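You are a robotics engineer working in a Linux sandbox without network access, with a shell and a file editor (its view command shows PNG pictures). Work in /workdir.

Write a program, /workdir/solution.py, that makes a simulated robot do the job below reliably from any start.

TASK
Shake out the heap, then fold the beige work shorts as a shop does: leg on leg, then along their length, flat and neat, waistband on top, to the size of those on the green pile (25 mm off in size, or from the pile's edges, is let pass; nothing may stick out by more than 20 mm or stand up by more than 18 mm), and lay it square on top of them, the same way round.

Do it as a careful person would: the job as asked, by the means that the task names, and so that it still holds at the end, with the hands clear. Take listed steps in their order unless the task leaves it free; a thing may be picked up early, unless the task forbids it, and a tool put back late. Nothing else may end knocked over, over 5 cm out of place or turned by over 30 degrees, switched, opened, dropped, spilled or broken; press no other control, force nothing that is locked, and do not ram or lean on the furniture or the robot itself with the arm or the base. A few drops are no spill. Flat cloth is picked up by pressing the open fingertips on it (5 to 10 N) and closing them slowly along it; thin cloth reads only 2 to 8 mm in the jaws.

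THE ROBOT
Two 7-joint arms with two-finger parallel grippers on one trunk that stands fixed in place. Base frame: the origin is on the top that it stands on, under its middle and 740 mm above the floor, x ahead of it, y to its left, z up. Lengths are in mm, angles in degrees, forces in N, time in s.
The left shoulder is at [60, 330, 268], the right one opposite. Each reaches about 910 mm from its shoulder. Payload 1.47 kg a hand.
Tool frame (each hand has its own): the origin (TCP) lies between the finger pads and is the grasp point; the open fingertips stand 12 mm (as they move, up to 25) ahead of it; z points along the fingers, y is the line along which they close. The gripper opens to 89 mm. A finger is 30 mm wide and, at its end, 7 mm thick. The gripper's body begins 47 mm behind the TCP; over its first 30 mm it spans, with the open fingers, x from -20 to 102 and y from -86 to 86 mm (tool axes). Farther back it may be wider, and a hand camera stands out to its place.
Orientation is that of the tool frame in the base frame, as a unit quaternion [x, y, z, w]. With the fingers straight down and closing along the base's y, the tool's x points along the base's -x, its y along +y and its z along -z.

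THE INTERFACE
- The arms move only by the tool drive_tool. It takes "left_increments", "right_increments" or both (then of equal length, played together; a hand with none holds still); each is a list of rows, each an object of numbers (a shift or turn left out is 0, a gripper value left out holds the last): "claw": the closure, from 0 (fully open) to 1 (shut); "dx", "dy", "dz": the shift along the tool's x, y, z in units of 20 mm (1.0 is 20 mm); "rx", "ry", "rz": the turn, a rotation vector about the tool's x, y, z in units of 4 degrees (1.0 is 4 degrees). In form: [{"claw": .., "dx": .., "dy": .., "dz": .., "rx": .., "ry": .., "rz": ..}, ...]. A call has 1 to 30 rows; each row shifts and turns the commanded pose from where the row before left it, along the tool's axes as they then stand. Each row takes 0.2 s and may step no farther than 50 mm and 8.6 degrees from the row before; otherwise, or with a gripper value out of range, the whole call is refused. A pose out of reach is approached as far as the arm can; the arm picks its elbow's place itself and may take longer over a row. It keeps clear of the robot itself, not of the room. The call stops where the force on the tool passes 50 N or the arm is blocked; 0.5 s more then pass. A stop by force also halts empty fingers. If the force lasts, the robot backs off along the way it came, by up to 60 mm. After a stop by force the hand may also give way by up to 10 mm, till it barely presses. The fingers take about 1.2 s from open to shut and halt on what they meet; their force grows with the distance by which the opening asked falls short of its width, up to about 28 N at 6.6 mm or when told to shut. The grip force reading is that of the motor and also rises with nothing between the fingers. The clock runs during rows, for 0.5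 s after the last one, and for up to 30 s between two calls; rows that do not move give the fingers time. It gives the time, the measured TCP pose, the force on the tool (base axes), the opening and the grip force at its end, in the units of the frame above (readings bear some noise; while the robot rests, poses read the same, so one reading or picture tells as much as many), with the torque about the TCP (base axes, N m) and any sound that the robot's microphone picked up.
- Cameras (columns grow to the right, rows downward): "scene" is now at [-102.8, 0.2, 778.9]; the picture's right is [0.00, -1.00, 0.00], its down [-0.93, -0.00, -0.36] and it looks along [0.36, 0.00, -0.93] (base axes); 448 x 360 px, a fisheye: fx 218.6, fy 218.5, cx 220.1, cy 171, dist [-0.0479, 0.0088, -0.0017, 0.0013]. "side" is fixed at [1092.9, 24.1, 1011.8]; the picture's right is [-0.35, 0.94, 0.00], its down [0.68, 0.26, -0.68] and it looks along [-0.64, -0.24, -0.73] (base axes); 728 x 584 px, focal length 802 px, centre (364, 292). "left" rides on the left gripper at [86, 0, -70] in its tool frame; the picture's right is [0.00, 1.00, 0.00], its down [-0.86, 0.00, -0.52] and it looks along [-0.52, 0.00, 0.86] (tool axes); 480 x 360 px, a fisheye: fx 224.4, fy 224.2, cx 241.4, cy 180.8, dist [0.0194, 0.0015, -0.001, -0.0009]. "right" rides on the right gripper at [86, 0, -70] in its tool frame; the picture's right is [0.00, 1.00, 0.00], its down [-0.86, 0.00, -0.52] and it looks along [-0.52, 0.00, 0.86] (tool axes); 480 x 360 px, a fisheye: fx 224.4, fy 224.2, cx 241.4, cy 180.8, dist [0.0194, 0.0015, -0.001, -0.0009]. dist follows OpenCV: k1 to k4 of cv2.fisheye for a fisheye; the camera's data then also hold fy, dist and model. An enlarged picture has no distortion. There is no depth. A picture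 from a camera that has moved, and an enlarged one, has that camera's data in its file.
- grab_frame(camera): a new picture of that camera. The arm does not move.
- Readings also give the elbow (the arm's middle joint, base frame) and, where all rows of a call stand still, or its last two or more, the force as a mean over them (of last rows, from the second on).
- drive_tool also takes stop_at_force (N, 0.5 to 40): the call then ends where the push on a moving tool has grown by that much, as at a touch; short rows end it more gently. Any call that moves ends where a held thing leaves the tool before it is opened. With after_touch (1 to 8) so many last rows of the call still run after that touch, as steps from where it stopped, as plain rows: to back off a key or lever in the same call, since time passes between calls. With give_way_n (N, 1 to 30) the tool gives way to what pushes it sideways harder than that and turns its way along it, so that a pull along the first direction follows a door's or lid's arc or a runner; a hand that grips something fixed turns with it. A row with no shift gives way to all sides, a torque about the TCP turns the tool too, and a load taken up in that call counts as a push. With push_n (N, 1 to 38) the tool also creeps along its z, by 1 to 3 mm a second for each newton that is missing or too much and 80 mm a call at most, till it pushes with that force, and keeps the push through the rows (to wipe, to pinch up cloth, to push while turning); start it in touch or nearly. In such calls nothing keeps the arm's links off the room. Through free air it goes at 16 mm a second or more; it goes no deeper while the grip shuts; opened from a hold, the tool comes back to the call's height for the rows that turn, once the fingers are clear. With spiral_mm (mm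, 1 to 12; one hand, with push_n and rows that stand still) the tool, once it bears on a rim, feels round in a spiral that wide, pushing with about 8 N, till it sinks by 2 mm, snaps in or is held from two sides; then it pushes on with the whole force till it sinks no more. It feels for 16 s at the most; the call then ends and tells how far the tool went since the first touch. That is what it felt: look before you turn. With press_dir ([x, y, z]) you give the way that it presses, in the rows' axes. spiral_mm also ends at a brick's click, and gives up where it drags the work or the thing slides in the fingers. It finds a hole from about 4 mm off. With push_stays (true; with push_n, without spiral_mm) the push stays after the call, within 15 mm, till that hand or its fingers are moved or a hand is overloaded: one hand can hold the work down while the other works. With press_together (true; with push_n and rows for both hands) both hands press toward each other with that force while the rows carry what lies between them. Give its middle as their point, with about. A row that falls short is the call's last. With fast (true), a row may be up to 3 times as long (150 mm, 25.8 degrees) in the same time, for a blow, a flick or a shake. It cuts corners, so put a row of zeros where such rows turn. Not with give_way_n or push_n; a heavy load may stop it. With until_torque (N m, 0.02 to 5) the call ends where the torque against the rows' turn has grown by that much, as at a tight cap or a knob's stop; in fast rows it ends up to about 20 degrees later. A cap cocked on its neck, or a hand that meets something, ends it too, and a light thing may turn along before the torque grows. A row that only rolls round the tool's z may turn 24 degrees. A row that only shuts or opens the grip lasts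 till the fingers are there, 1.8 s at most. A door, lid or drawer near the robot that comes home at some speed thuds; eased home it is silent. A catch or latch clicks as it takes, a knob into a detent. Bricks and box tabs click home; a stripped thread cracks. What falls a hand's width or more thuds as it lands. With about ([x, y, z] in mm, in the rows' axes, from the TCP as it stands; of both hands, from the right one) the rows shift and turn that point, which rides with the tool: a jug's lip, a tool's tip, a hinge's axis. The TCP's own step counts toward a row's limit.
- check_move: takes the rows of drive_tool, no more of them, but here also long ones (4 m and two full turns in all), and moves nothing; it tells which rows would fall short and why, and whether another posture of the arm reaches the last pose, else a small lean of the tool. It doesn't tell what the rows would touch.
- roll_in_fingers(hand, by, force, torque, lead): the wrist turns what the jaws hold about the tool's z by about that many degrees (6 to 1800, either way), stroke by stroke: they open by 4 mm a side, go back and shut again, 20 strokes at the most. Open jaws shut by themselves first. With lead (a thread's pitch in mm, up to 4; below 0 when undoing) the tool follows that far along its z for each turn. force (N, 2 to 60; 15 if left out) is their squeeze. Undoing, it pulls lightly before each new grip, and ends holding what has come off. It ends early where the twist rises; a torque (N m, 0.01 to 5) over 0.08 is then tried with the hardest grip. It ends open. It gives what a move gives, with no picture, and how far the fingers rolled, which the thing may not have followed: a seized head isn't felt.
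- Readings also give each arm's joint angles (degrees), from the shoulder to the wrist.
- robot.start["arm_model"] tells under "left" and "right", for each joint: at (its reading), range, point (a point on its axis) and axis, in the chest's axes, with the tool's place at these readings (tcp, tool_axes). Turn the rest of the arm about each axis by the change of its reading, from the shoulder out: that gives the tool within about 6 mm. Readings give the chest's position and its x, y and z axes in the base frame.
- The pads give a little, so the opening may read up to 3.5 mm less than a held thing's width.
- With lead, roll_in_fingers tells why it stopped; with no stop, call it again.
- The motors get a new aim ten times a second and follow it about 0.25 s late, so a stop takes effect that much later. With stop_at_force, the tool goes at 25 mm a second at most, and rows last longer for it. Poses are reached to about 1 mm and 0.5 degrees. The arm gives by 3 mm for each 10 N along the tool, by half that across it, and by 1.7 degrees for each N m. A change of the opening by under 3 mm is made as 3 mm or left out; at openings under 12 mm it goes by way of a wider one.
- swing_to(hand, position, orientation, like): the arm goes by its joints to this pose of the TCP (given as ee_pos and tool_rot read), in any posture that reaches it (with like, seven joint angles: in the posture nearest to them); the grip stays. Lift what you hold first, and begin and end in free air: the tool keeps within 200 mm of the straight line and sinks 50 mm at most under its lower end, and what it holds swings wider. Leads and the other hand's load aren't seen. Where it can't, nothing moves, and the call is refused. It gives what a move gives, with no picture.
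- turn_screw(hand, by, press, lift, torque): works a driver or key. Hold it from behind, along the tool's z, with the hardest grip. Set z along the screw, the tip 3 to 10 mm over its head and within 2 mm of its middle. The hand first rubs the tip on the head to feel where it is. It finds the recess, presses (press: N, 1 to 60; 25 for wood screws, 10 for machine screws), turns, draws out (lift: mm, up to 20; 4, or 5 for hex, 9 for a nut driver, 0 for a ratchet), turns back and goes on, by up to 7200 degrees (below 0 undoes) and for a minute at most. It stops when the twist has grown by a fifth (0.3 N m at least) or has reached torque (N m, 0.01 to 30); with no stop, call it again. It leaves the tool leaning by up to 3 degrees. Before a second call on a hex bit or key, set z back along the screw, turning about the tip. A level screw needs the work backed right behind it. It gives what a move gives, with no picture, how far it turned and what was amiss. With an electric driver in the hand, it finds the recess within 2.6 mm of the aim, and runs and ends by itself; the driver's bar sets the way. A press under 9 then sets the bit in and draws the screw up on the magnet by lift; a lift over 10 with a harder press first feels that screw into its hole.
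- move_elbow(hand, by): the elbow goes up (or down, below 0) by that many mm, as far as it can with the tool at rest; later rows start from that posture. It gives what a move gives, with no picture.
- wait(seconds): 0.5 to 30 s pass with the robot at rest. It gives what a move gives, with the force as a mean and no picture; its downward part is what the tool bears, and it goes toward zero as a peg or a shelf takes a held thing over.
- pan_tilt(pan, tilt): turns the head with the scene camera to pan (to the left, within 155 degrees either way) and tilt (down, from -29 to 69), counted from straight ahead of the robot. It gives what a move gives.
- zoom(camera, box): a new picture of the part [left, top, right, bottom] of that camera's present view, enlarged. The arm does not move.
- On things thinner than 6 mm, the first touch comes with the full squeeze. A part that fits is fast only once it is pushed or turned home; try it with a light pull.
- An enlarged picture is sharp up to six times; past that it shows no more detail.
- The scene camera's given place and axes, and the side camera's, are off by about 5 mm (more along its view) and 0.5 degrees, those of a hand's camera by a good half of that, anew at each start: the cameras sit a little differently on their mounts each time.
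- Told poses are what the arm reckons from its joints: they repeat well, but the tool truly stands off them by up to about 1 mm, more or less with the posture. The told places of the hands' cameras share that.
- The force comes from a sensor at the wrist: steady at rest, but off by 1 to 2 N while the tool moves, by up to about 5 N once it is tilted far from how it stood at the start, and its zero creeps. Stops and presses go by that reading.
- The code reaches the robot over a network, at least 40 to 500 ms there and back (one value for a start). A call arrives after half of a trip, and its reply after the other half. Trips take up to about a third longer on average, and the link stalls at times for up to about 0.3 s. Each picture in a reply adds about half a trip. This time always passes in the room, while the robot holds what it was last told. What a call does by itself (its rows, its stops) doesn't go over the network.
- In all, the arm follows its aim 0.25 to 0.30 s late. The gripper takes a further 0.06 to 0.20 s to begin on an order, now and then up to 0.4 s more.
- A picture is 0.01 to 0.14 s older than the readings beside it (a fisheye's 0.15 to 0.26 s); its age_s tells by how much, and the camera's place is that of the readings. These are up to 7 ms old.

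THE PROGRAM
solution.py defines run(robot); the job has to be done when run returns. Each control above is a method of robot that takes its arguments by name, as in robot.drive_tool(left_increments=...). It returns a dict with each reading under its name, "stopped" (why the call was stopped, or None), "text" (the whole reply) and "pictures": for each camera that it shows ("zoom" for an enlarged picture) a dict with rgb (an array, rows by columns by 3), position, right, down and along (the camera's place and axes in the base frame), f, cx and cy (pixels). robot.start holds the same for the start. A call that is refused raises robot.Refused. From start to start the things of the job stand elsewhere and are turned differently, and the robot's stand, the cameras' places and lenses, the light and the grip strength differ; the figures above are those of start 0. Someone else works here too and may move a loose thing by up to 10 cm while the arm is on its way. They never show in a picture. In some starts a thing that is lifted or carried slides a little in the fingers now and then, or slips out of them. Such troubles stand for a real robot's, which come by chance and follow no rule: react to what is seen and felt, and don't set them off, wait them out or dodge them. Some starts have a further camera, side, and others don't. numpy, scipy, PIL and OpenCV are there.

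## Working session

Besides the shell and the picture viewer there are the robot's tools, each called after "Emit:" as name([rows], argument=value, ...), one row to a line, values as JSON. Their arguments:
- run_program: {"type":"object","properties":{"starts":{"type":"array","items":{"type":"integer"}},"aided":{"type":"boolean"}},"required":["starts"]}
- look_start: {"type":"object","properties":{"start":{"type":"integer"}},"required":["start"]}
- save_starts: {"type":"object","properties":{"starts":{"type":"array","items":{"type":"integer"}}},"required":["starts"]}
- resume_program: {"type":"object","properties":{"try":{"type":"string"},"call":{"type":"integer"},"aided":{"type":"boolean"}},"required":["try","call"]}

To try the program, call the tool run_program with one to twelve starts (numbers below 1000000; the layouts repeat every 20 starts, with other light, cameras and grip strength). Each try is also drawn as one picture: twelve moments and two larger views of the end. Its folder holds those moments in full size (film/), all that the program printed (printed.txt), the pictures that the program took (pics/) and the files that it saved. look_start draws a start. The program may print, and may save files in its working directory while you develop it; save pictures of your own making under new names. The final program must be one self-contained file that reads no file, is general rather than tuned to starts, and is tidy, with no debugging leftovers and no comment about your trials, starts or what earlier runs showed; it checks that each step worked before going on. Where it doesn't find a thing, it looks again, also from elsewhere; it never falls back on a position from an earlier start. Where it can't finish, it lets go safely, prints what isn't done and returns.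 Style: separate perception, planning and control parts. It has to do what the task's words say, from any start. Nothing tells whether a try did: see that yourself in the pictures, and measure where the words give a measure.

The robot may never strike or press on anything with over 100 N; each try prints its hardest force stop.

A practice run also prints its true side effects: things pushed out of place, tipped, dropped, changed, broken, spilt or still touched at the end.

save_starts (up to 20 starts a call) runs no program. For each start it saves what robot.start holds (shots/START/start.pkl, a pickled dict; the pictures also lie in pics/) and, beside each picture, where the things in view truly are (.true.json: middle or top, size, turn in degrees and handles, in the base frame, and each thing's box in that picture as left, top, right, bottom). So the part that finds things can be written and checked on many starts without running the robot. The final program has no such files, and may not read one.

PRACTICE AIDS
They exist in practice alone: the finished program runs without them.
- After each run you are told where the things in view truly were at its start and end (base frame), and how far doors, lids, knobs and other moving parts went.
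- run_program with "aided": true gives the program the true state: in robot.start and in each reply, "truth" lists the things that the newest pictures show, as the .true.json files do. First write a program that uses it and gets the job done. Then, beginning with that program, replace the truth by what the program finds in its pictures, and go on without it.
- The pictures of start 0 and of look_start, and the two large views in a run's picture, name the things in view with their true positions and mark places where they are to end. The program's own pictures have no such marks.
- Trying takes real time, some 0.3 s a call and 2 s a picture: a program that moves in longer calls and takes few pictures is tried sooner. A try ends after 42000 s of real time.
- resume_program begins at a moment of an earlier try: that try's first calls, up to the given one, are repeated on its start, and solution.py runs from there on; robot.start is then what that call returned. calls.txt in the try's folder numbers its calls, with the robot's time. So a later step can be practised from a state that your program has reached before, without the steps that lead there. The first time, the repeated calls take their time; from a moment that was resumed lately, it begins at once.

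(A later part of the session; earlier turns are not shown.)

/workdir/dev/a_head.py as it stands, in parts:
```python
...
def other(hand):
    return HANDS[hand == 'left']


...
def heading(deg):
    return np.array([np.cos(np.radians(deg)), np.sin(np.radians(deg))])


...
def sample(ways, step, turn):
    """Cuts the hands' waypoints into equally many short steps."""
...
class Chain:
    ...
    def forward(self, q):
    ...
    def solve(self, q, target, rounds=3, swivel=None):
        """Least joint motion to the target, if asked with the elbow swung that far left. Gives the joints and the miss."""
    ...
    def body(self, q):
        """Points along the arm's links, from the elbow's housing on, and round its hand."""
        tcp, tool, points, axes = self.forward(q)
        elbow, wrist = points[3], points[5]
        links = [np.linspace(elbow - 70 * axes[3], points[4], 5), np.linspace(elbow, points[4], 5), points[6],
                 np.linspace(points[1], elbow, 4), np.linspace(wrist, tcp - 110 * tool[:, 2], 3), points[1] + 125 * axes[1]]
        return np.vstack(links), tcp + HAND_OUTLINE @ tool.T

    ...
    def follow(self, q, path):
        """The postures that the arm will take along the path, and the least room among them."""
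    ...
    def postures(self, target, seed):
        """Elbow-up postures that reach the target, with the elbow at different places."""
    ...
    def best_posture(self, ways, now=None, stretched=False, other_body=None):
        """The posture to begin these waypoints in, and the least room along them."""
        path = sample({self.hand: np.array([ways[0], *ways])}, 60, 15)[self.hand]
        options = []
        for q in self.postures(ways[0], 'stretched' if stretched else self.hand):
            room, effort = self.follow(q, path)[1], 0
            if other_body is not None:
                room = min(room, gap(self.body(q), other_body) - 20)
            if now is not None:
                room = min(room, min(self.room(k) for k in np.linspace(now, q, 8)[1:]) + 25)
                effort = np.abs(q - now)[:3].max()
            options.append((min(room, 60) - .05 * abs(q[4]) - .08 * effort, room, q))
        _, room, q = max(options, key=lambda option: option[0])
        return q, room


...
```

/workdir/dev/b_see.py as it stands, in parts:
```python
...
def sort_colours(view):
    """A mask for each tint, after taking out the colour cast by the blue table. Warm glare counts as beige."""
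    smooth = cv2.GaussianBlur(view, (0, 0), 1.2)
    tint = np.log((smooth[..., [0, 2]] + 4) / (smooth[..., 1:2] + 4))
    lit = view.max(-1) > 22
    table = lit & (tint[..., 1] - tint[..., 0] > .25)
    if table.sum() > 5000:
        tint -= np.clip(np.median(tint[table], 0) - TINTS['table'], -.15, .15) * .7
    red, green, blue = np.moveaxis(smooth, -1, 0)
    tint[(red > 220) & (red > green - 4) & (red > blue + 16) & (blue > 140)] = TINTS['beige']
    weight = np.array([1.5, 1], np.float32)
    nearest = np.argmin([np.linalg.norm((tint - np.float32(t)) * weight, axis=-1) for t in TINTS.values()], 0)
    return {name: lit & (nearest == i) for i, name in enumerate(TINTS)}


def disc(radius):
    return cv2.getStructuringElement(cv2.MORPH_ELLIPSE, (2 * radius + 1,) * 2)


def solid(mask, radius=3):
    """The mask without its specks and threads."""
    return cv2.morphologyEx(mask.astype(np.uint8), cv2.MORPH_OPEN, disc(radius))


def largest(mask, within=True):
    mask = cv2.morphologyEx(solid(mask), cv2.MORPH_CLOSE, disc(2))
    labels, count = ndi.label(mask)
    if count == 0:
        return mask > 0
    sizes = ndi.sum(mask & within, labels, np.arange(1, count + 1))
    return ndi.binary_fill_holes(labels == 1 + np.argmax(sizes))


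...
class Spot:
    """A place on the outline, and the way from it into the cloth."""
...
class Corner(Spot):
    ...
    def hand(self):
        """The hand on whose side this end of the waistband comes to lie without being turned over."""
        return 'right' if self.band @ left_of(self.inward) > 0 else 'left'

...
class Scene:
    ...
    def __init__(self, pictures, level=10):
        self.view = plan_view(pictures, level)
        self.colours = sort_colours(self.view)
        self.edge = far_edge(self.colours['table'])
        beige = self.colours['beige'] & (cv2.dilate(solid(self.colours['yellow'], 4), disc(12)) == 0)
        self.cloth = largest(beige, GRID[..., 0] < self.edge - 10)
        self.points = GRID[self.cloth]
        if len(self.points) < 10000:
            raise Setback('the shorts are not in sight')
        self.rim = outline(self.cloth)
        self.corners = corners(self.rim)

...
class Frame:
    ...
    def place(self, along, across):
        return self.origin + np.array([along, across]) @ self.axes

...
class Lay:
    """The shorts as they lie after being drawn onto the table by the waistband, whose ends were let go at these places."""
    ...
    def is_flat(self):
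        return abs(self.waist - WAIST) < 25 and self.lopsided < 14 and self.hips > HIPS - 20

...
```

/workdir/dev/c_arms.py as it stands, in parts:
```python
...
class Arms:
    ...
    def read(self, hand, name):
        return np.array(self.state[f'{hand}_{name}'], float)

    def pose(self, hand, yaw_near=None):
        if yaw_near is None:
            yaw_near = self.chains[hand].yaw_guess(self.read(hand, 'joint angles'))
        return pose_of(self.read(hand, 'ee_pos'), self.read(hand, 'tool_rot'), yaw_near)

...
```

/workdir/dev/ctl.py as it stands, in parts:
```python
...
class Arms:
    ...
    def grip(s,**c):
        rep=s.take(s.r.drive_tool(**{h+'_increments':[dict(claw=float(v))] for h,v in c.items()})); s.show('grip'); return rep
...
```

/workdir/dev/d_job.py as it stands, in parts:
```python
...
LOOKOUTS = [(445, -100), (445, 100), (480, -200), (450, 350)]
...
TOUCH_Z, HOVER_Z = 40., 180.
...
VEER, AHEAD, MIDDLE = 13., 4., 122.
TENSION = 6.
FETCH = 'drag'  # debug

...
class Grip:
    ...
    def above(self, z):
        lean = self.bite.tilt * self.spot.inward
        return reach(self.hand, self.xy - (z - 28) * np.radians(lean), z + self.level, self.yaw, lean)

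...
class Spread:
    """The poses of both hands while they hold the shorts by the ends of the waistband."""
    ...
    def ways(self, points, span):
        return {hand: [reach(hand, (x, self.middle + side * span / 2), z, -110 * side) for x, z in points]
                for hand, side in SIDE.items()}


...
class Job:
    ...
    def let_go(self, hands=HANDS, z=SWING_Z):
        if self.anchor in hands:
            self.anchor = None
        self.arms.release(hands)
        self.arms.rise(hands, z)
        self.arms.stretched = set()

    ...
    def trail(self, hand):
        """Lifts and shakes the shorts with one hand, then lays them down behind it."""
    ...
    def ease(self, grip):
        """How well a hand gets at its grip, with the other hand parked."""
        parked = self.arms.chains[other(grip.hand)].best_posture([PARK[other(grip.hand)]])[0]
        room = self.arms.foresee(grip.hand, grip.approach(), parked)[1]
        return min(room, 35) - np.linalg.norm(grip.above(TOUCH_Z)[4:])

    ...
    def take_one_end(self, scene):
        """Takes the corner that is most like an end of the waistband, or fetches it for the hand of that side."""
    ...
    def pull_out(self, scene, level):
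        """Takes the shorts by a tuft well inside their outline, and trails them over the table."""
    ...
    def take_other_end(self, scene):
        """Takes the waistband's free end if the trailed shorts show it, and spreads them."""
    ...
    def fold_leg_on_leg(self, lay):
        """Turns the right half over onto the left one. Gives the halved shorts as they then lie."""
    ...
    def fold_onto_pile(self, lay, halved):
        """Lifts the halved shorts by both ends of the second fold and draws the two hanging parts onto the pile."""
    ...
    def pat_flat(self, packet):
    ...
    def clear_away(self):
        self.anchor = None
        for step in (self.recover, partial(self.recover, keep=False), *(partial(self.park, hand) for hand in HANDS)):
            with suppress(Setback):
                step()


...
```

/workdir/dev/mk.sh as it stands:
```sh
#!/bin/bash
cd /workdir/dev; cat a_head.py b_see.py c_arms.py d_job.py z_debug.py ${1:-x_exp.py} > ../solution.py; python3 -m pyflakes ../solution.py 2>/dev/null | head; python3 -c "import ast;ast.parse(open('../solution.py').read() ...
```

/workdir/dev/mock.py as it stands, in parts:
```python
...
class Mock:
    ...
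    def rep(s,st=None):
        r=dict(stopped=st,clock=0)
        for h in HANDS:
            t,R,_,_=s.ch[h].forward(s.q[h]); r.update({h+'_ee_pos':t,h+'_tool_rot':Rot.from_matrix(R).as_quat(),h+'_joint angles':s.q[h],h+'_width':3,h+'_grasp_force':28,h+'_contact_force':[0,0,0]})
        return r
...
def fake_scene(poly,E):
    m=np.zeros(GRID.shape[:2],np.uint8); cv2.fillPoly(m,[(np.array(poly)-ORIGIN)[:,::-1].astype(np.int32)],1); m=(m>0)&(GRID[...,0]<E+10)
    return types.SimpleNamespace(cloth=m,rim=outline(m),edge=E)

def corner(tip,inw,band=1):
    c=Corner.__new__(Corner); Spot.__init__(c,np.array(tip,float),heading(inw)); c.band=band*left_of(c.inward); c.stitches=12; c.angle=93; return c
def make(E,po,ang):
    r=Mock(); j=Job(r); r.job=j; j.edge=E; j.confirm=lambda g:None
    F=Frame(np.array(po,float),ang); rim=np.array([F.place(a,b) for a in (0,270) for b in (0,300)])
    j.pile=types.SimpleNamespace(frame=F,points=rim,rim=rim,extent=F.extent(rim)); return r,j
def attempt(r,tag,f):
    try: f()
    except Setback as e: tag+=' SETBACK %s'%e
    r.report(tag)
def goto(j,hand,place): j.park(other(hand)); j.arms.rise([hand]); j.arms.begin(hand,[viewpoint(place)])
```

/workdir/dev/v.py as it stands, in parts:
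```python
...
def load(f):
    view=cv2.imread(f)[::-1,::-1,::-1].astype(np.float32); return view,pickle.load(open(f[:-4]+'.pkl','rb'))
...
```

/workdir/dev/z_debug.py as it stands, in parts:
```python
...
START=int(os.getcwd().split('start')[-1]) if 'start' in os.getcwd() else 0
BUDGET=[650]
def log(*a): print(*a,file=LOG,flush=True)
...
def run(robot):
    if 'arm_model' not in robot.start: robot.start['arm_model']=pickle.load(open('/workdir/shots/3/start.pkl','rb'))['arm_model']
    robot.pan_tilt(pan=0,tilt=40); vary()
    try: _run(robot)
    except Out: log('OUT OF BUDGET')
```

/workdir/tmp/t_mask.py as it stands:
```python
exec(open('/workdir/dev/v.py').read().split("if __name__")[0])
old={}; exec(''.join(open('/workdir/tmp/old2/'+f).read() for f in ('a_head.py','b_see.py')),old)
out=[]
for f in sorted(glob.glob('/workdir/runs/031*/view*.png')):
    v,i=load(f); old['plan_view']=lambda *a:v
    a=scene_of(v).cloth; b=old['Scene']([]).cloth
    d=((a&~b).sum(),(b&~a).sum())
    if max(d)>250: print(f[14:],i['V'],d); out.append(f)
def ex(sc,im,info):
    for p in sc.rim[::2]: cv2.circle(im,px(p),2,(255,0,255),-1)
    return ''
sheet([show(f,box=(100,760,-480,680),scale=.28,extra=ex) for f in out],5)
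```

View /workdir/tmp/m.png

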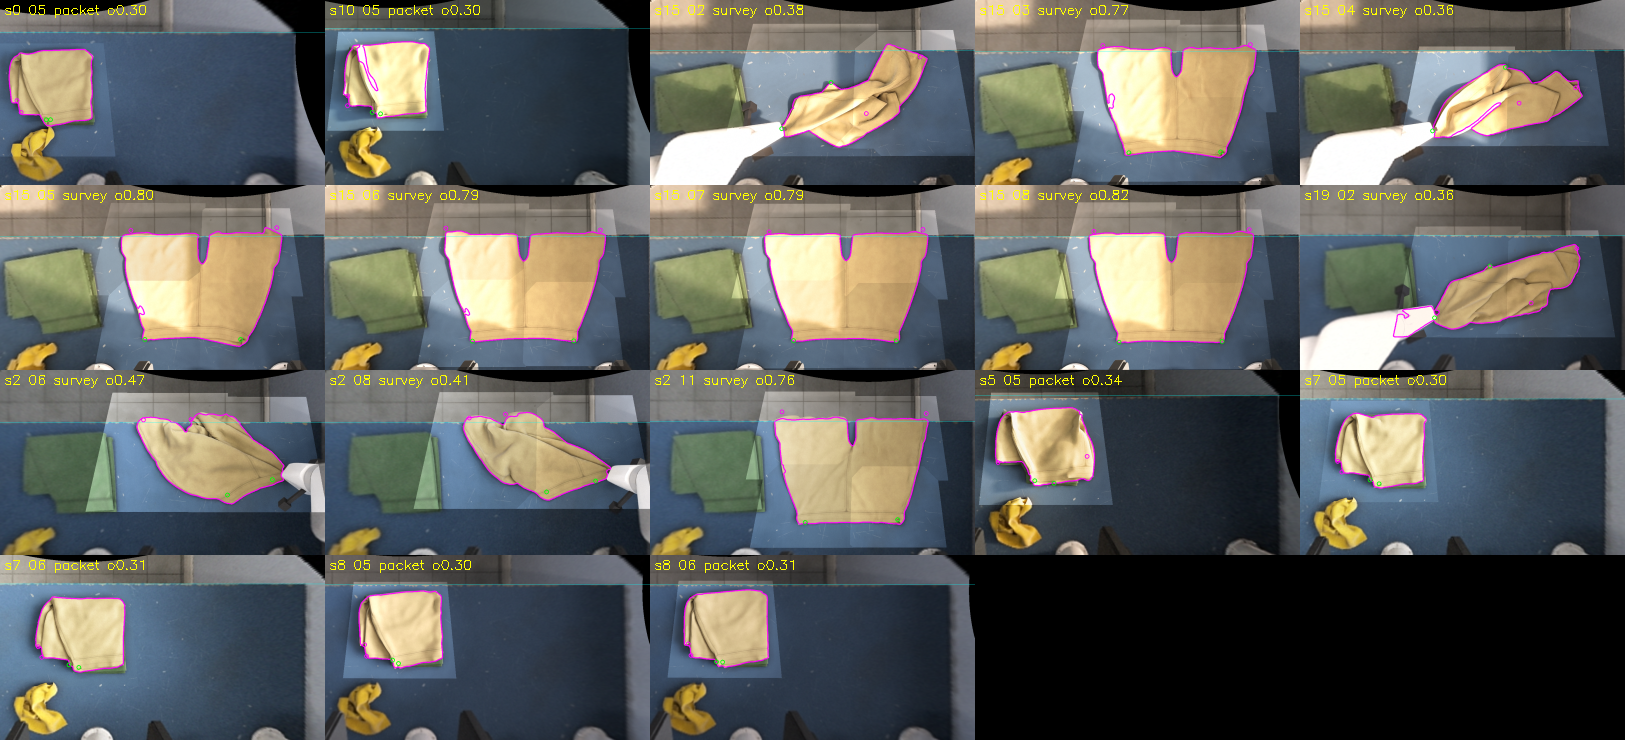

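```bash
cd /workdir; python3 - <<'E'
def sub(f,a,b):
    s=open(f).read(); assert s.count(a)==1,(f,a,s.count(a)); open(f,'w').write(s.replace(a,b))
B='dev/b_see.py'
sub(B,"(red > 220) & (red > green - 4) & (red > blue + 16) & (blue > 140)","(red > 220) & (red > green - 4) & (green > blue + 16) & (blue > 140)")
sub(B,'''        beige = self.colours['beige'] & (cv2.dilate(solid(self.colours['yellow'], 4), disc(12)) == 0)
''','''        beige = self.colours['beige'] | (self.view.min(-1) > 215) & around(self.colours['beige'], 18)
        beige &= ~around(self.colours['yellow'], 12)
''')
sub(B,'''def largest(mask, within=True):''','''def around(mask, radius):
    return cv2.dilate(solid(mask, 4), disc(radius)) > 0


def largest(mask, within=True):''')
sub(B,'''def solid(mask, radius=3):''','''def solid(mask, radius):''')
sub(B,"solid(mask), cv2","solid(mask, 3), cv2")
E
python3 tmp/t_mask.py >/dev/null; cat > tmp/k5.py <<'E'
exec(open('/workdir/dev/mock.py').read())
L=pickle.load(open('/workdir/tmp/lays.pkl','rb'))
def scn(cs,mean): return types.SimpleNamespace(corners=cs,points=np.array([mean],float))
for k in map(int,sys.argv[2:]):
    E,po,ang,B,inw=L[k]; print('==',k,L[k]); FETCH=sys.argv[1]
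    r,j=make(E,po,ang); a=j.arms; j.pile.beyond=lambda xy:100
    attempt(r,'look',lambda:(goto(j,'right',LOOKOUTS[0]),goto(j,'left',j.pile.points.mean(0))))
    attempt(r,'first',lambda:j.take_one_end(scn([corner(B-11*heading(inw),inw)],B+130*heading(inw+10))))
    if j.anchor is None:
        t=list(j.ends.values())[0]; print('  fetched to',t); goto(j,'right',LOOKOUTS[0])
        attempt(r,'first2',lambda:j.take_one_end(scn([corner(t,-70)],B)))
    h=j.anchor; H=a.pose(h); print('  ',h,H,a.read(h,'joint angles'))
    goto(j,other(h),LOOKOUTS[0]); A=corner((310,-50),-30,-1)
    attempt(r,'second',lambda:j.take_other_end(scn([A],[450,-50])))
    goto(j,'right',LOOKOUTS[0]); e=j.ends; c=(e['left'][1]+e['right'][1])/2; x=e['left'][0]-10
    half=[(0,186),(130,240),(440,285),(466,20),(277,0)]
    sc=fake_scene([(x+p,c+q) for p,q in half]+[(x+p,c-q) for p,q in half[::-1]],E); sc.corners=[corner((x,c-186),33),corner((x,c+186),-33,-1)]
    lay=Lay(sc,e); print('   flat',lay.is_flat(),x,c,lay.hips)
    hv=fake_scene([(x+p,c+q) for p,q in half]+[(x,c)],E)
    j.find_pile=lambda g:goto(j,'left',g.mean(0)); j.look=lambda h,pl,kind:(goto(j,h,pl[0]),(hv,0))[1]
    attempt(r,'F1',lambda:j.fold_leg_on_leg(lay))
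    attempt(r,'F2',lambda:j.fold_onto_pile(lay,hv))
    attempt(r,'pat',lambda:(goto(j,'left',j.pile.points.mean(0)),j.pat_flat(j.pile),goto(j,'left',j.pile.points.mean(0))))
    pk=types.SimpleNamespace(points=j.pile.points,thick_spot=lambda n:Spot(j.pile.frame.place(0,140),j.pile.frame.axes[0]))
    attempt(r,'pull',lambda:(j.pull_out(pk,47),j.clear_away()))
    for cc in sc.corners:
        j.spreads=1; j.tried=[]; goto(j,'right',LOOKOUTS[0]); attempt(r,'oneend '+cc.hand(),lambda:j.take_one_end(scn([cc],[450,-20]))); print('   ',j.anchor,j.turns)
        if j.anchor: attempt(r,'  again',lambda:(goto(j,other(j.anchor),LOOKOUTS[0]),j.trail(j.anchor),j.let_go([j.anchor])))
E
sed -i "s/j.park(other(hand)); j.arms.rise(\[hand\]); /j.park(other(hand)); /; s/h+'_width':3/h+'_width':4.5/" dev/mock.py; (python3 tmp/k5.py drag 1 12 7 > tmp/o1.txt 2>&1 &  python3 tmp/k5.py trail 15 2 0 > tmp/o2.txt 2>&1; wait); cat tmp/o1.txt tmp/o2.txt | cut -c1-250 | grep -v pair_room
```

```text
== 1 (np.float64(577.0), (226.3, 308.5), -7.0, (244.5, -281.3), 8.001182730027562)
look L 148 R 49 gap 330 miss 0
first L 148 R 47 gap 175 miss 0
   right [ 380. -345.   45.  154.    0.    0.] [ -31.   -6.   30.  159.    7.   26. -162.]
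    make_room right -17.20283140682642 34.962711711393396
    swing holding right [ 418. -164.  560.] [-27. -10.  11.  -1.  13.   3.  -9.]
second L 81 R 26 gap 53 miss 0
   flat True 203.78877804289553 -14.999986856929056 515.5793512223843
F1 L 79 R 49 gap 69 miss 0
F2 L 46 R 88 gap 41 miss 0
pat L 46 R 49 gap 434 miss 0
pull L 82 R 49 gap 190 miss 0
oneend right L 148 R 39 gap 244 miss 0
    right [-90]
    make_room right 16.313686510982507 47.496755877826104
    swing holding right [ 400. -213.  400.] [16.  8. -7.  1. -8. -5.  9.]
  again L 92 R 39 gap 140 miss 0
oneend left L 81 R 49 gap 190 miss 0
    left [-90]
  again L 88 R 49 gap 169 miss 0
== 12 (np.float64(580.0), (262.7, 289.7), -1.0, (309.6, -306.9), 27.088168072198464)
look L 148 R 49 gap 330 miss 0
first L 148 R 47 gap 190 miss 0
   right [ 380. -345.   45.  154.    0.    0.] [ -28.   -6.   26.  159.    6.   26. -161.]
    make_room right -8.405250115639603 35.85131848475976
    swing holding right [ 418. -164.  560.] [-38. -15.  14.  -1.  19.   4. -14.]
second L 82 R 28 gap 53 miss 0
   flat True 204.06718744963698 -15.299986879621642 515.3250625779128
F1 L 79 R 49 gap 71 miss 0
F2 L 60 R 89 gap 41 miss 0
pat L 62 R 49 gap 437 miss 0
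pull L 87 R 49 gap 193 miss 0
oneend right L 151 R 39 gap 263 miss 0
    right [-90]
    make_room right 12.980543734036019 47.496772533708054
    swing holding right [ 400. -213.  400.] [16.  8. -7.  1. -8. -4.  9.]
  again L 105 R 39 gap 141 miss 0
oneend left L 82 R 49 gap 191 miss 0
    left [-90]
  again L 88 R 49 gap 170 miss 0
== 7 (np.float64(670.0), (336.3, 228.5), 1.0, (365.6, -322.1), 30.961359251394555)
look L 144 R 49 gap 330 miss 0
first L 148 R 44 gap 254 miss 0
   right [ 380. -345.   45.  154.   -0.   -0.] [ -21.   -6.   19.  159.    4.   26. -160.]
    make_room right -5.595330543512034 9.16977584935762
    swing holding right [ 419. -225.  560.] [-63. -22.  24.  -2.  28.   8. -22.]
second L 92 R (6, [720.0, -248.0, 90.0], [-143, -60, 126, 68, 47, 73, -124]) gap 61 miss 0
   flat True 243.53995938944234 -76.49996466491555 515.5652748027425
F1 L 87 R 29 gap 84 miss 0
F2 L 83 R 74 gap 41 miss 0
pat L 83 R 49 gap 405 miss 0
pull L 91 R 49 gap 227 miss 0
oneend right L 151 R 40 gap 329 miss 0
    right [-90]
  again L 105 R (1, [380.0, -345.0, 150.0], [-36, -27, 33, 153, 19, 52, -172]) gap 146 miss 0
oneend left L 91 R 49 gap 171 miss 0
    left [-90]
  again L 89 R 49 gap 181 miss 0
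== 15 (np.float64(582.0), (255.8, 324.3), 9.0, (215.1, -229.6), 10.883045986788613)
look L 139 R 49 gap 330 miss 0
first L 148 R 46 gap 165 miss 0
   right [ 380. -345.   45.  154.   -0.   -0.] [ -24.   -6.   22.  159.    5.   26. -161.]
    make_room right -0.2815898935667178 34.962727755192134
    swing holding right [ 418. -164.  560.] [-43. -15.  18.  -1.  20.   4. -14.]
second L 81 R 27 gap 53 miss 0
   flat True 203.78877804289536 -14.999986856928885 515.6255335764836
F1 L 79 R 49 gap 71 miss 0
F2 L 55 R 91 gap 41 miss 0
pat L 55 R 49 gap 420 miss 0
pull L 82 R 49 gap 194 miss 0
oneend right L 148 R 39 gap 236 miss 0
    right [-90]
    make_room right 22.41455807626585 47.496753691514584
    swing holding right [ 400. -213.  400.] [16.  8. -7.  1. -9. -5.  9.]
  again L 92 R 39 gap 140 miss 0
oneend left L 81 R 49 gap 191 miss 0
    left [-90]
  again L 88 R 49 gap 171 miss 0
== 2 (np.float64(580.0), (258.9, 270.2), 3.0, (240.2, -301.1), 12.824221052440903)
look L 148 R 49 gap 330 miss 0
first L 148 R 47 gap 205 miss 0
   right [ 380. -345.   45.  154.    0.    0.] [ -37.   -7.   36.  159.    9.   27. -163.]
    make_room right -124.26889964239444 35.86925248873251
    swing holding right [ 418. -183.  560.] [-25. -12.   6.  -1.  15.   4. -11.]
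    make_room right -54.74250951990166 47.89324527264529
    swing holding right [ 419. -202.  560.] [ -6. -38. -53.  -2.  45.   7. -35.]
second L 82 R (7, [380.0, -345.0, 200.0], [-33, -32, 28, 148, 16, 62, -171]) gap 57 miss 0
   flat True 220.06395983615306 -34.7999908725578 515.4180646035151
F1 L 72 R 49 gap 84 miss 0
F2 L 47 R 85 gap 41 miss 0
pat L 47 R 49 gap 422 miss 0
pull L 85 R 49 gap 193 miss 0
oneend right L 151 R 39 gap 275 miss 0
    right [-90]
  again L 105 R (-11, [380.0, -345.0, 150.0], [-39, -28, 36, 153, 20, 53, -173]) gap 150 miss 0
oneend left L 78 R 49 gap 186 miss 0
    left [-90]
  again L 88 R 49 gap 170 miss 0
== 0 (np.float64(674.0), (313.0, 339.8), 1.5, (307.8, -191.2), 1.8208854598450237)
look L 148 R 49 gap 330 miss 0
first L 148 R 45 gap 175 miss 0
   right [ 380. -345.   45.  154.   -0.   -0.] [ -22.   -6.   20.  159.    5.   26. -160.]
    make_room right 0.21212237329189065 11.54559952102943
    swing holding right [ 418. -164.  560.] [-55. -23.  16.  -2.  30.   8. -21.]
second L 81 R (6, [724.0, -186.0, 90.0], [-142, -61, 131, 62, 43, 74, -116]) gap 53 miss 0
   flat True 203.78871186085743 -14.999955935566945 515.6835384781895
F1 L 79 R 49 gap 86 miss 0
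F2 L 91 R 90 gap 42 miss 0
pat L 84 R 49 gap 437 miss 0
pull L 87 R 49 gap 227 miss 0
oneend right L 151 R 39 gap 260 miss 0
    right [-90]
  again L 105 R (-24, [380.0, -345.0, 150.0], [-42, -29, 39, 153, 22, 53, -175]) gap 136 miss 0
oneend left L 79 R 49 gap 191 miss 0
    left [-90]
  again L 89 R 49 gap 183 miss 0
```

View /workdir/tmp/m.png

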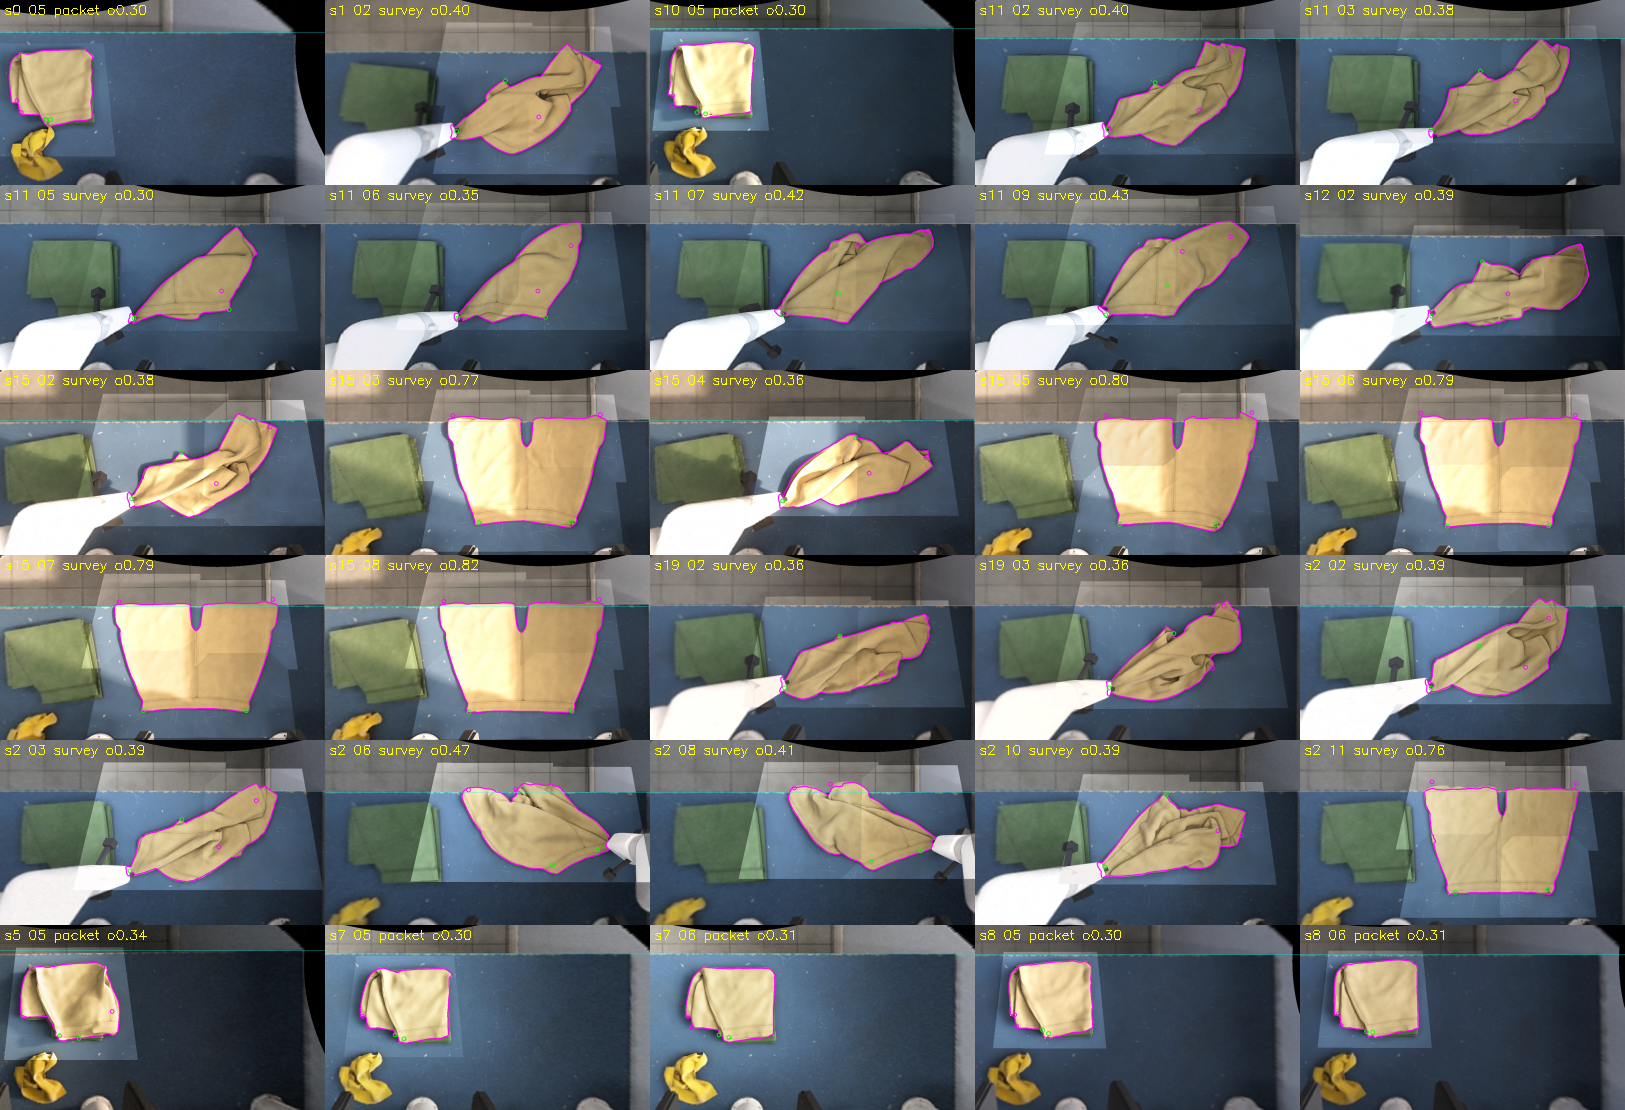

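```bash
cd /workdir; cat > tmp/k6.py <<'E'
exec(open('/workdir/dev/mock.py').read())
L=pickle.load(open('/workdir/tmp/lays.pkl','rb'))
for k in (0,1):
    E,po,ang,B,inw=L[k]; r,j=make(E,po,ang); ch=r.ch['right']; sp=Spread(E,j.pile)
    for q0 in ([-10,-4,31,62,2,114,-105],[-20,-4,41,62,2,114,-105],[-35,-6,50,62,8,114,-105]):
        q=ch.solve(np.array(q0,float),sp.preview['right'][0],10)[0]; print(k,q)
        for w0,w1 in zip(sp.preview['right'],sp.preview['right'][1:]):
            P,room=ch.follow(q,sample({'right':np.array([w0,w1])},45,10)['right']); q=P[-1]; print('    ',w1,round(room),q,round(ch.body(q)[0][:,1].min()))
E
python3 tmp/k6.py; grep -m1 -A1 "^span" runs/031_start0/log.txt | cut -c150-260; python3 - <<'E'
import json,glob
for k in range(20):
    f=glob.glob('/workdir/shots/%d/pics/*scene.true.json'%k)
    if not f: print(k,'none'); continue
    t=json.load(open(f[0])); t=t if isinstance(t,list) else t.get('things',t)
    print(k,[(x['name'][:5],x.get('centre'),x.get('own_corners',[0]*4)[3] if 'beige' in x['name'] else x.get('turn')) for x in t if 'beige' in x['name'] or 'green' in x['name']][:2])
E
```

```text
0 [-12.  -3.  30.  63.   2. 117. -91.]
     [ 490. -194.  500.  110.    0.    0.] 53 [-10.   7.  32.  64.  -4. 111. -90.] -382
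     [ 719. -197.  520.  110.   37.    8.] 41 [-10.  19.  30.  63. -13.  63. -93.] -394
     [ 724. -194.   90.  110.    0.    0.] 36 [ -2.  53.  23.  65. -20.  66. -89.] -383
     [ 400. -194.   60.  110.    0.    0.] 30 [-15.  -1.  37. 150.   1.  31. -89.] -374
     [ 219. -190.   42.  110.  -11.  -10.] 61 [  2. -21.  45. 167.  21.  46. -84.] -343
     [ 226. -192.  110.  110.   -6.   -5.] 59 [  8. -43.  35. 167.  25.  61. -91.] -376
0 [-22.  -4.  39.  63.   3. 117. -92.]
     [ 490. -194.  500.  110.    0.    0.] 49 [-19.   7.  43.  64.  -5. 111. -89.] -386
     [ 719. -197.  520.  110.   37.    8.] 34 [-17.  21.  40.  63. -19.  63. -90.] -401
     [ 724. -194.   90.  110.    0.    0.] 25 [ -6.  54.  30.  64. -26.  68. -86.] -393
     [ 400. -194.   60.  110.    0.    0.] 12 [-29.  -1.  51. 150.   2.  31. -90.] -372
     [ 219. -190.   42.  110.  -11.  -10.] 63 [ -7. -25.  56. 166.  28.  48. -89.] -330
     [ 226. -192.  110.  110.   -6.   -5.] 83 [  2. -46.  42. 167.  31.  64. -96.] -352
0 [-36.  -5.  51.  63.   5. 117. -93.]
     [ 490. -194.  500.  110.    0.    0.] 43 [-30.   9.  57.  64.  -8. 111. -87.] -392
     [ 719. -197.  520.  110.   37.    8.] 24 [-24.  24.  53.  62. -27.  65. -87.] -411
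     [ 724. -194.   90.  110.    0.    0.] 10 [-10.  57.  39.  64. -35.  70. -83.] -403
     [ 400. -194.   60.  110.    0.    0.] -13 [-55.  -3.  77. 150.   6.  31. -93.] -361
     [ 219. -190.   42.  110.  -11.  -10.] 43 [-17. -32.  67. 165.  38.  53. -97.] -330
     [ 226. -192.  110.  110.   -6.   -5.] 92 [  -5.  -51.   49.  166.   37.   68. -101.] -330
1 [-12.  -3.  30.  63.   2. 117. -91.]
     [ 490. -194.  500.  110.    0.    0.] 53 [-10.   7.  32.  64.  -4. 111. -90.] -382
     [ 627. -196.  520.  110.   23.    6.] 45 [-11.  12.  31.  64.  -8.  82. -93.] -390
     [ 627. -194.   90.  110.    0.    0.] 33 [ -8.  33.  25.  99. -17.  52. -86.] -401
     [ 400. -194.   60.  110.    0.    0.] 32 [-14.  -1.  36. 150.   1.  31. -89.] -374
     [ 219. -190.   42.  110.  -11.  -10.] 61 [  3. -20.  44. 167.  20.  46. -83.] -346
     [ 226. -192.  110.  110.   -6.   -5.] 55 [  9. -42.  34. 167.  25.  61. -90.] -380
1 [-22.  -4.  39.  63.   3. 117. -92.]
     [ 490. -194.  500.  110.    0.    0.] 49 [-19.   7.  43.  64.  -5. 111. -89.] -386
     [ 627. -196.  520.  110.   23.    6.] 39 [-19.  13.  42.  64. -11.  82. -91.] -396
     [ 627. -194.   90.  110.    0.    0.] 17 [-14.  35.  33.  98. -23.  54. -82.] -418
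     [ 400. -194.   60.  110.    0.    0.] 15 [-27.  -1.  49. 150.   2.  31. -89.] -373
     [ 219. -190.   42.  110.  -11.  -10.] 62 [ -5. -24.  54. 166.  27.  48. -88.] -330
     [ 226. -192.  110.  110.   -6.   -5.] 79 [  3. -45.  41. 167.  30.  63. -95.] -356
1 [-36.  -5.  51.  63.   5. 117. -93.]
     [ 490. -194.  500.  110.    0.    0.] 43 [-30.   9.  57.  64.  -8. 111. -87.] -392
     [ 627. -196.  520.  110.   23.    6.] 30 [-29.  16.  56.  63. -17.  83. -88.] -405
     [ 627. -194.   90.  110.    0.    0.] -3 [-22.  39.  43.  98. -31.  56. -77.] -438
     [ 400. -194.   60.  110.    0.    0.] -7 [-48.  -2.  70. 150.   4.  31. -91.] -367
     [ 219. -190.   42.  110.  -11.  -10.] 57 [-15. -31.  65. 165.  36.  52. -96.] -330
     [ 226. -192.  110.  110.   -6.   -5.] 91 [  -4.  -50.   48.  166.   36.   67. -100.] -330

 -2, -2, 63, 0, 115, -84] [-11, -3, 30, 62, 2, 117, -90] gap 102
0 [('beige', [409.0, -185.0, 30.0], [312.0, -192.0, 3.0])]
1 [('beige', [344.0, -260.0, 30.0], [248.0, -281.0, 3.0])]
2 [('beige', [338.0, -270.0, 30.0], [244.0, -299.0, 3.0])]
3 [('beige', [380.0, -256.0, 30.0], [282.0, -258.0, 3.0])]
4 [('beige', [516.0, -269.0, 30.0], [419.0, -283.0, 3.0])]
5 [('beige', [480.0, -251.0, 30.0], [385.0, -231.0, 3.0])]
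6 [('beige', [464.0, -184.0, 30.0], [369.0, -161.0, 3.0])]
7 [('beige', [451.0, -267.0, 30.0], [369.0, -320.0, 3.0])]
8 [('beige', [472.0, -211.0, 30.0], [376.0, -229.0, 3.0])]
9 [('beige', [374.0, -209.0, 30.0], [281.0, -240.0, 3.0])]
10 [('beige', [449.0, -259.0, 30.0], [366.0, -310.0, 3.0])]
11 [('beige', [375.0, -180.0, 30.0], [277.0, -172.0, 3.0])]
12 [('beige', [394.0, -250.0, 30.0], [311.0, -300.0, 3.0])]
13 [('beige', [431.0, -259.0, 30.0], [349.0, -313.0, 3.0])]
14 [('beige', [471.0, -200.0, 30.0], [374.0, -205.0, 3.0])]
15 [('beige', [311.0, -196.0, 30.0], [217.0, -222.0, 3.0])]
16 [('beige', [439.0, -186.0, 30.0], [343.0, -204.0, 3.0])]
17 [('beige', [336.0, -176.0, 30.0], [239.0, -189.0, 3.0])]
18 [('beige', [362.0, -274.0, 30.0], [266.0, -254.0, 3.0])]
19 [('beige', [321.0, -200.0, 30.0], [239.0, -254.0, 3.0])]
```

```bash
cd /workdir; python3 - <<'E'
def sub(f,a,b):
    s=open(f).read(); assert s.count(a)==1,(f,a,s.count(a)); open(f,'w').write(s.replace(a,b))
A='dev/a_head.py'
sub(A,'''        options = []
        for q in self.postures(ways[0], 'stretched' if stretched else self.hand):
''','''        postures, options = self.postures(ways[0], 'stretched' if stretched else self.hand), []
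        if now is not None and np.linalg.norm(self.forward(now)[0] - ways[0][:3]) < 30:
            postures += [self.solve(now + [roll, 0, -roll, 0, 0, 0, 0], ways[0], 10)[0] for roll in (-40, -25, -12, 12, 25, 40)]
        for q in postures:
''')
D='dev/d_job.py'
sub(D,"return min(room, 35) - np.linalg.norm(grip.above(TOUCH_Z)[4:])","return min(room, 35) - LEAN_COST * np.linalg.norm(grip.above(TOUCH_Z)[4:])")
sub(D,"TENSION = 6.\n","TENSION, LEAN_COST = 6., 1.\n")
E
sed -i "s/FETCH=sys.argv\[1\]/FETCH=sys.argv[1]; LEAN_COST=1 if FETCH=='direct' else 3/" tmp/k5.py; sed -i "/for cc in sc.corners/,\$d; /'F1'/d; /'F2'/d; /'pat'/d; /'pull'/d" tmp/k5.py
(python3 tmp/k5.py drag 1 15 19 > tmp/o1.txt 2>&1; python3 tmp/k5.py direct 1 15 7 0 > tmp/o3.txt 2>&1 ) & python3 tmp/k5.py trail 15 2 12 > tmp/o2.txt 2>&1; wait; cat tmp/o1.txt tmp/o2.txt tmp/o3.txt | cut -c1-250 | grep -vE "pair_room|^look|flat"
```

```text
== 1 (np.float64(577.0), (226.3, 308.5), -7.0, (244.5, -281.3), 8.001182730027562)
first L 71 R 49 gap 59 miss 0
  fetched to [300.  30.]
first2 L 148 R 47 gap 175 miss 0
   right [ 380. -345.   45.  154.    0.    0.] [ -33.   -7.   32.  159.    8.   26. -163.]
    make_room right -121.83420346049445 34.96271171139132
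    swing holding right [ 418. -164.  560.] [-24. -10.   9.  -1.  12.   2.  -9.]
second L 81 R (20, [380.0, -345.0, 200.0], [-30, -31, 25, 148, 14, 62, -169]) gap 53 miss 0
== 15 (np.float64(582.0), (255.8, 324.3), 9.0, (215.1, -229.6), 10.883045986788613)
first L 44 R 49 gap 37 miss 0
  fetched to [300.  30.]
first2 L 110 R 47 gap 144 miss 0
   right [ 380. -345.   45.  154.   -0.   -0.] [ -33.   -7.   32.  159.    8.   26. -163.]
    make_room right -120.34593379469732 34.962727755192034
    swing holding right [ 418. -164.  560.] [ 42.   4. -35.   0.  -6.  -0.   4.]
second L 31 R (17, [229.0, -172.0, 150.0], [17, -51, 27, 167, 24, 63, -87]) gap 53 miss 0
== 19 (np.float64(581.0), (270.4, 260.2), 5.5, (240.1, -254.7), 28.850815186450422)
first L 69 R 49 gap 58 miss 0
  fetched to [300.  30.]
first2 L 110 R 47 gap 177 miss 0
   right [ 380. -345.   45.  154.    0.    0.] [ -30.   -6.   29.  159.    7.   26. -162.]
    make_room right -17.750941804177955 36.09887780081448
    swing holding right [ 419. -193.  560.] [-44. -19.  13.  -2.  23.   6. -18.]
second L 40 R 30 gap 57 miss 0
== 15 (np.float64(582.0), (255.8, 324.3), 9.0, (215.1, -229.6), 10.883045986788613)
first L 39 R 49 gap 32 miss 0
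  fetched to [290. 210.]
    make_room right 13.970418607827469 47.496626612404725
    swing holding right [357.  60. 400.] [ 28. -17. -44.  -1.  19.   4. -14.]
first2 L 149 R 47 gap 157 miss 0
   right [ 380. -345.   45.  154.    0.    0.] [ -38.   -7.   38.  159.   10.   27. -164.]
    make_room right 1.257792950765861 41.062544615288914
    make_room right -129.97584122135981 34.962727755190514
    swing holding right [ 418. -164.  560.] [-20. -11.   2.  -1.  14.   4. -10.]
second L 81 R (1, [380.0, -345.0, 200.0], [-35, -32, 29, 147, 17, 62, -172]) gap 53 miss 0
== 2 (np.float64(580.0), (258.9, 270.2), 3.0, (240.2, -301.1), 12.824221052440903)
first L 42 R 49 gap 36 miss 0
  fetched to [290. 210.]
    make_room right 0.22061209335419107 55.00887531130141
    make_room right -108.25772279491503 47.49671145940283
    swing holding right [357.  60. 400.] [ 45. -18. -63.  -1.  21.   4. -15.]
first2 L 147 R (16, [294.0, 200.0, 180.0], [-65, -42, 114, 92, 40, 73, 22]) gap 157 miss 0
   right [ 380. -345.   45.  154.    0.   -0.] [ -35.   -7.   34.  159.    9.   27. -163.]
    make_room right -125.28749835437532 36.42939858610016
    swing holding right [ 418. -183.  560.] [ 42.   4. -35.   0.  -6.  -0.   5.]
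second L 83 R (12, [380.0, -345.0, 200.0], [-32, -31, 27, 148, 16, 62, -171]) gap 57 miss 0
== 12 (np.float64(580.0), (262.7, 289.7), -1.0, (309.6, -306.9), 27.088168072198464)
first L 148 R 47 gap 190 miss 0
   right [ 380. -345.   45.  154.    0.    0.] [ -28.   -6.   26.  159.    6.   26. -161.]
    make_room right -8.405250115639603 35.85131848475976
    swing holding right [ 418. -164.  560.] [-38. -15.  14.  -1.  19.   4. -14.]
second L 82 R 28 gap 53 miss 0
== 1 (np.float64(577.0), (226.3, 308.5), -7.0, (244.5, -281.3), 8.001182730027562)
first L 148 R 47 gap 175 miss 0
   right [ 380. -345.   45.  154.    0.    0.] [ -31.   -6.   30.  159.    7.   26. -162.]
    make_room right -17.20283140682642 34.962711711393396
    swing holding right [ 418. -164.  560.] [-27. -10.  11.  -1.  13.   3.  -9.]
second L 81 R 26 gap 53 miss 0
== 15 (np.float64(582.0), (255.8, 324.3), 9.0, (215.1, -229.6), 10.883045986788613)
first L 148 R 46 gap 165 miss 0
   right [ 380. -345.   45.  154.   -0.   -0.] [ -24.   -6.   22.  159.    5.   26. -161.]
    make_room right -0.2815898935667178 34.96272775519208
    swing holding right [ 418. -164.  560.] [ 26.   1. -23.   0.  -3.  -0.   2.]
second L 81 R (22, [229.0, -172.0, 150.0], [15, -52, 29, 167, 25, 64, -88]) gap 53 miss 0
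== 7 (np.float64(670.0), (336.3, 228.5), 1.0, (365.6, -322.1), 30.961359251394555)
first L 148 R 44 gap 254 miss 0
   right [ 380. -345.   45.  154.   -0.   -0.] [ -21.   -6.   19.  159.    4.   26. -160.]
    make_room right -5.595330543512034 39.027662430037594
    swing holding right [ 419. -225.  560.] [ 26.   1. -23.   0.  -2.  -0.   2.]
second L 92 R 27 gap 61 miss 0
== 0 (np.float64(674.0), (313.0, 339.8), 1.5, (307.8, -191.2), 1.8208854598450237)
first L 148 R 45 gap 175 miss 0
   right [ 380. -345.   45.  154.   -0.   -0.] [ -22.   -6.   20.  159.    5.   26. -160.]
    make_room right 0.21212237329189065 34.96281722951504
    swing holding right [ 418. -164.  560.] [ 26.   1. -23.   0.  -3.  -0.   2.]
second L 81 R (17, [229.0, -172.0, 150.0], [17, -51, 27, 167, 24, 63, -87]) gap 53 miss 0
```

```bash
cd /workdir; cat > dev/x_exp.py <<'E'
def vary():
    global FETCH,LEAN_COST
    FETCH={22:'drag',39:'drag',41:'trail',55:'trail'}.get(START,'direct'); LEAN_COST=1 if FETCH=='direct' else 3; BUDGET[0]=450
    log('VARY',FETCH)
E
sed -i 's/robot.pan_tilt(pan=0,tilt=40); vary()/vary()/' dev/z_debug.py; sed -i '/peek(self, \[130/d' dev/d_job.py; dev/mk.sh
```

```text
(no output)
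```

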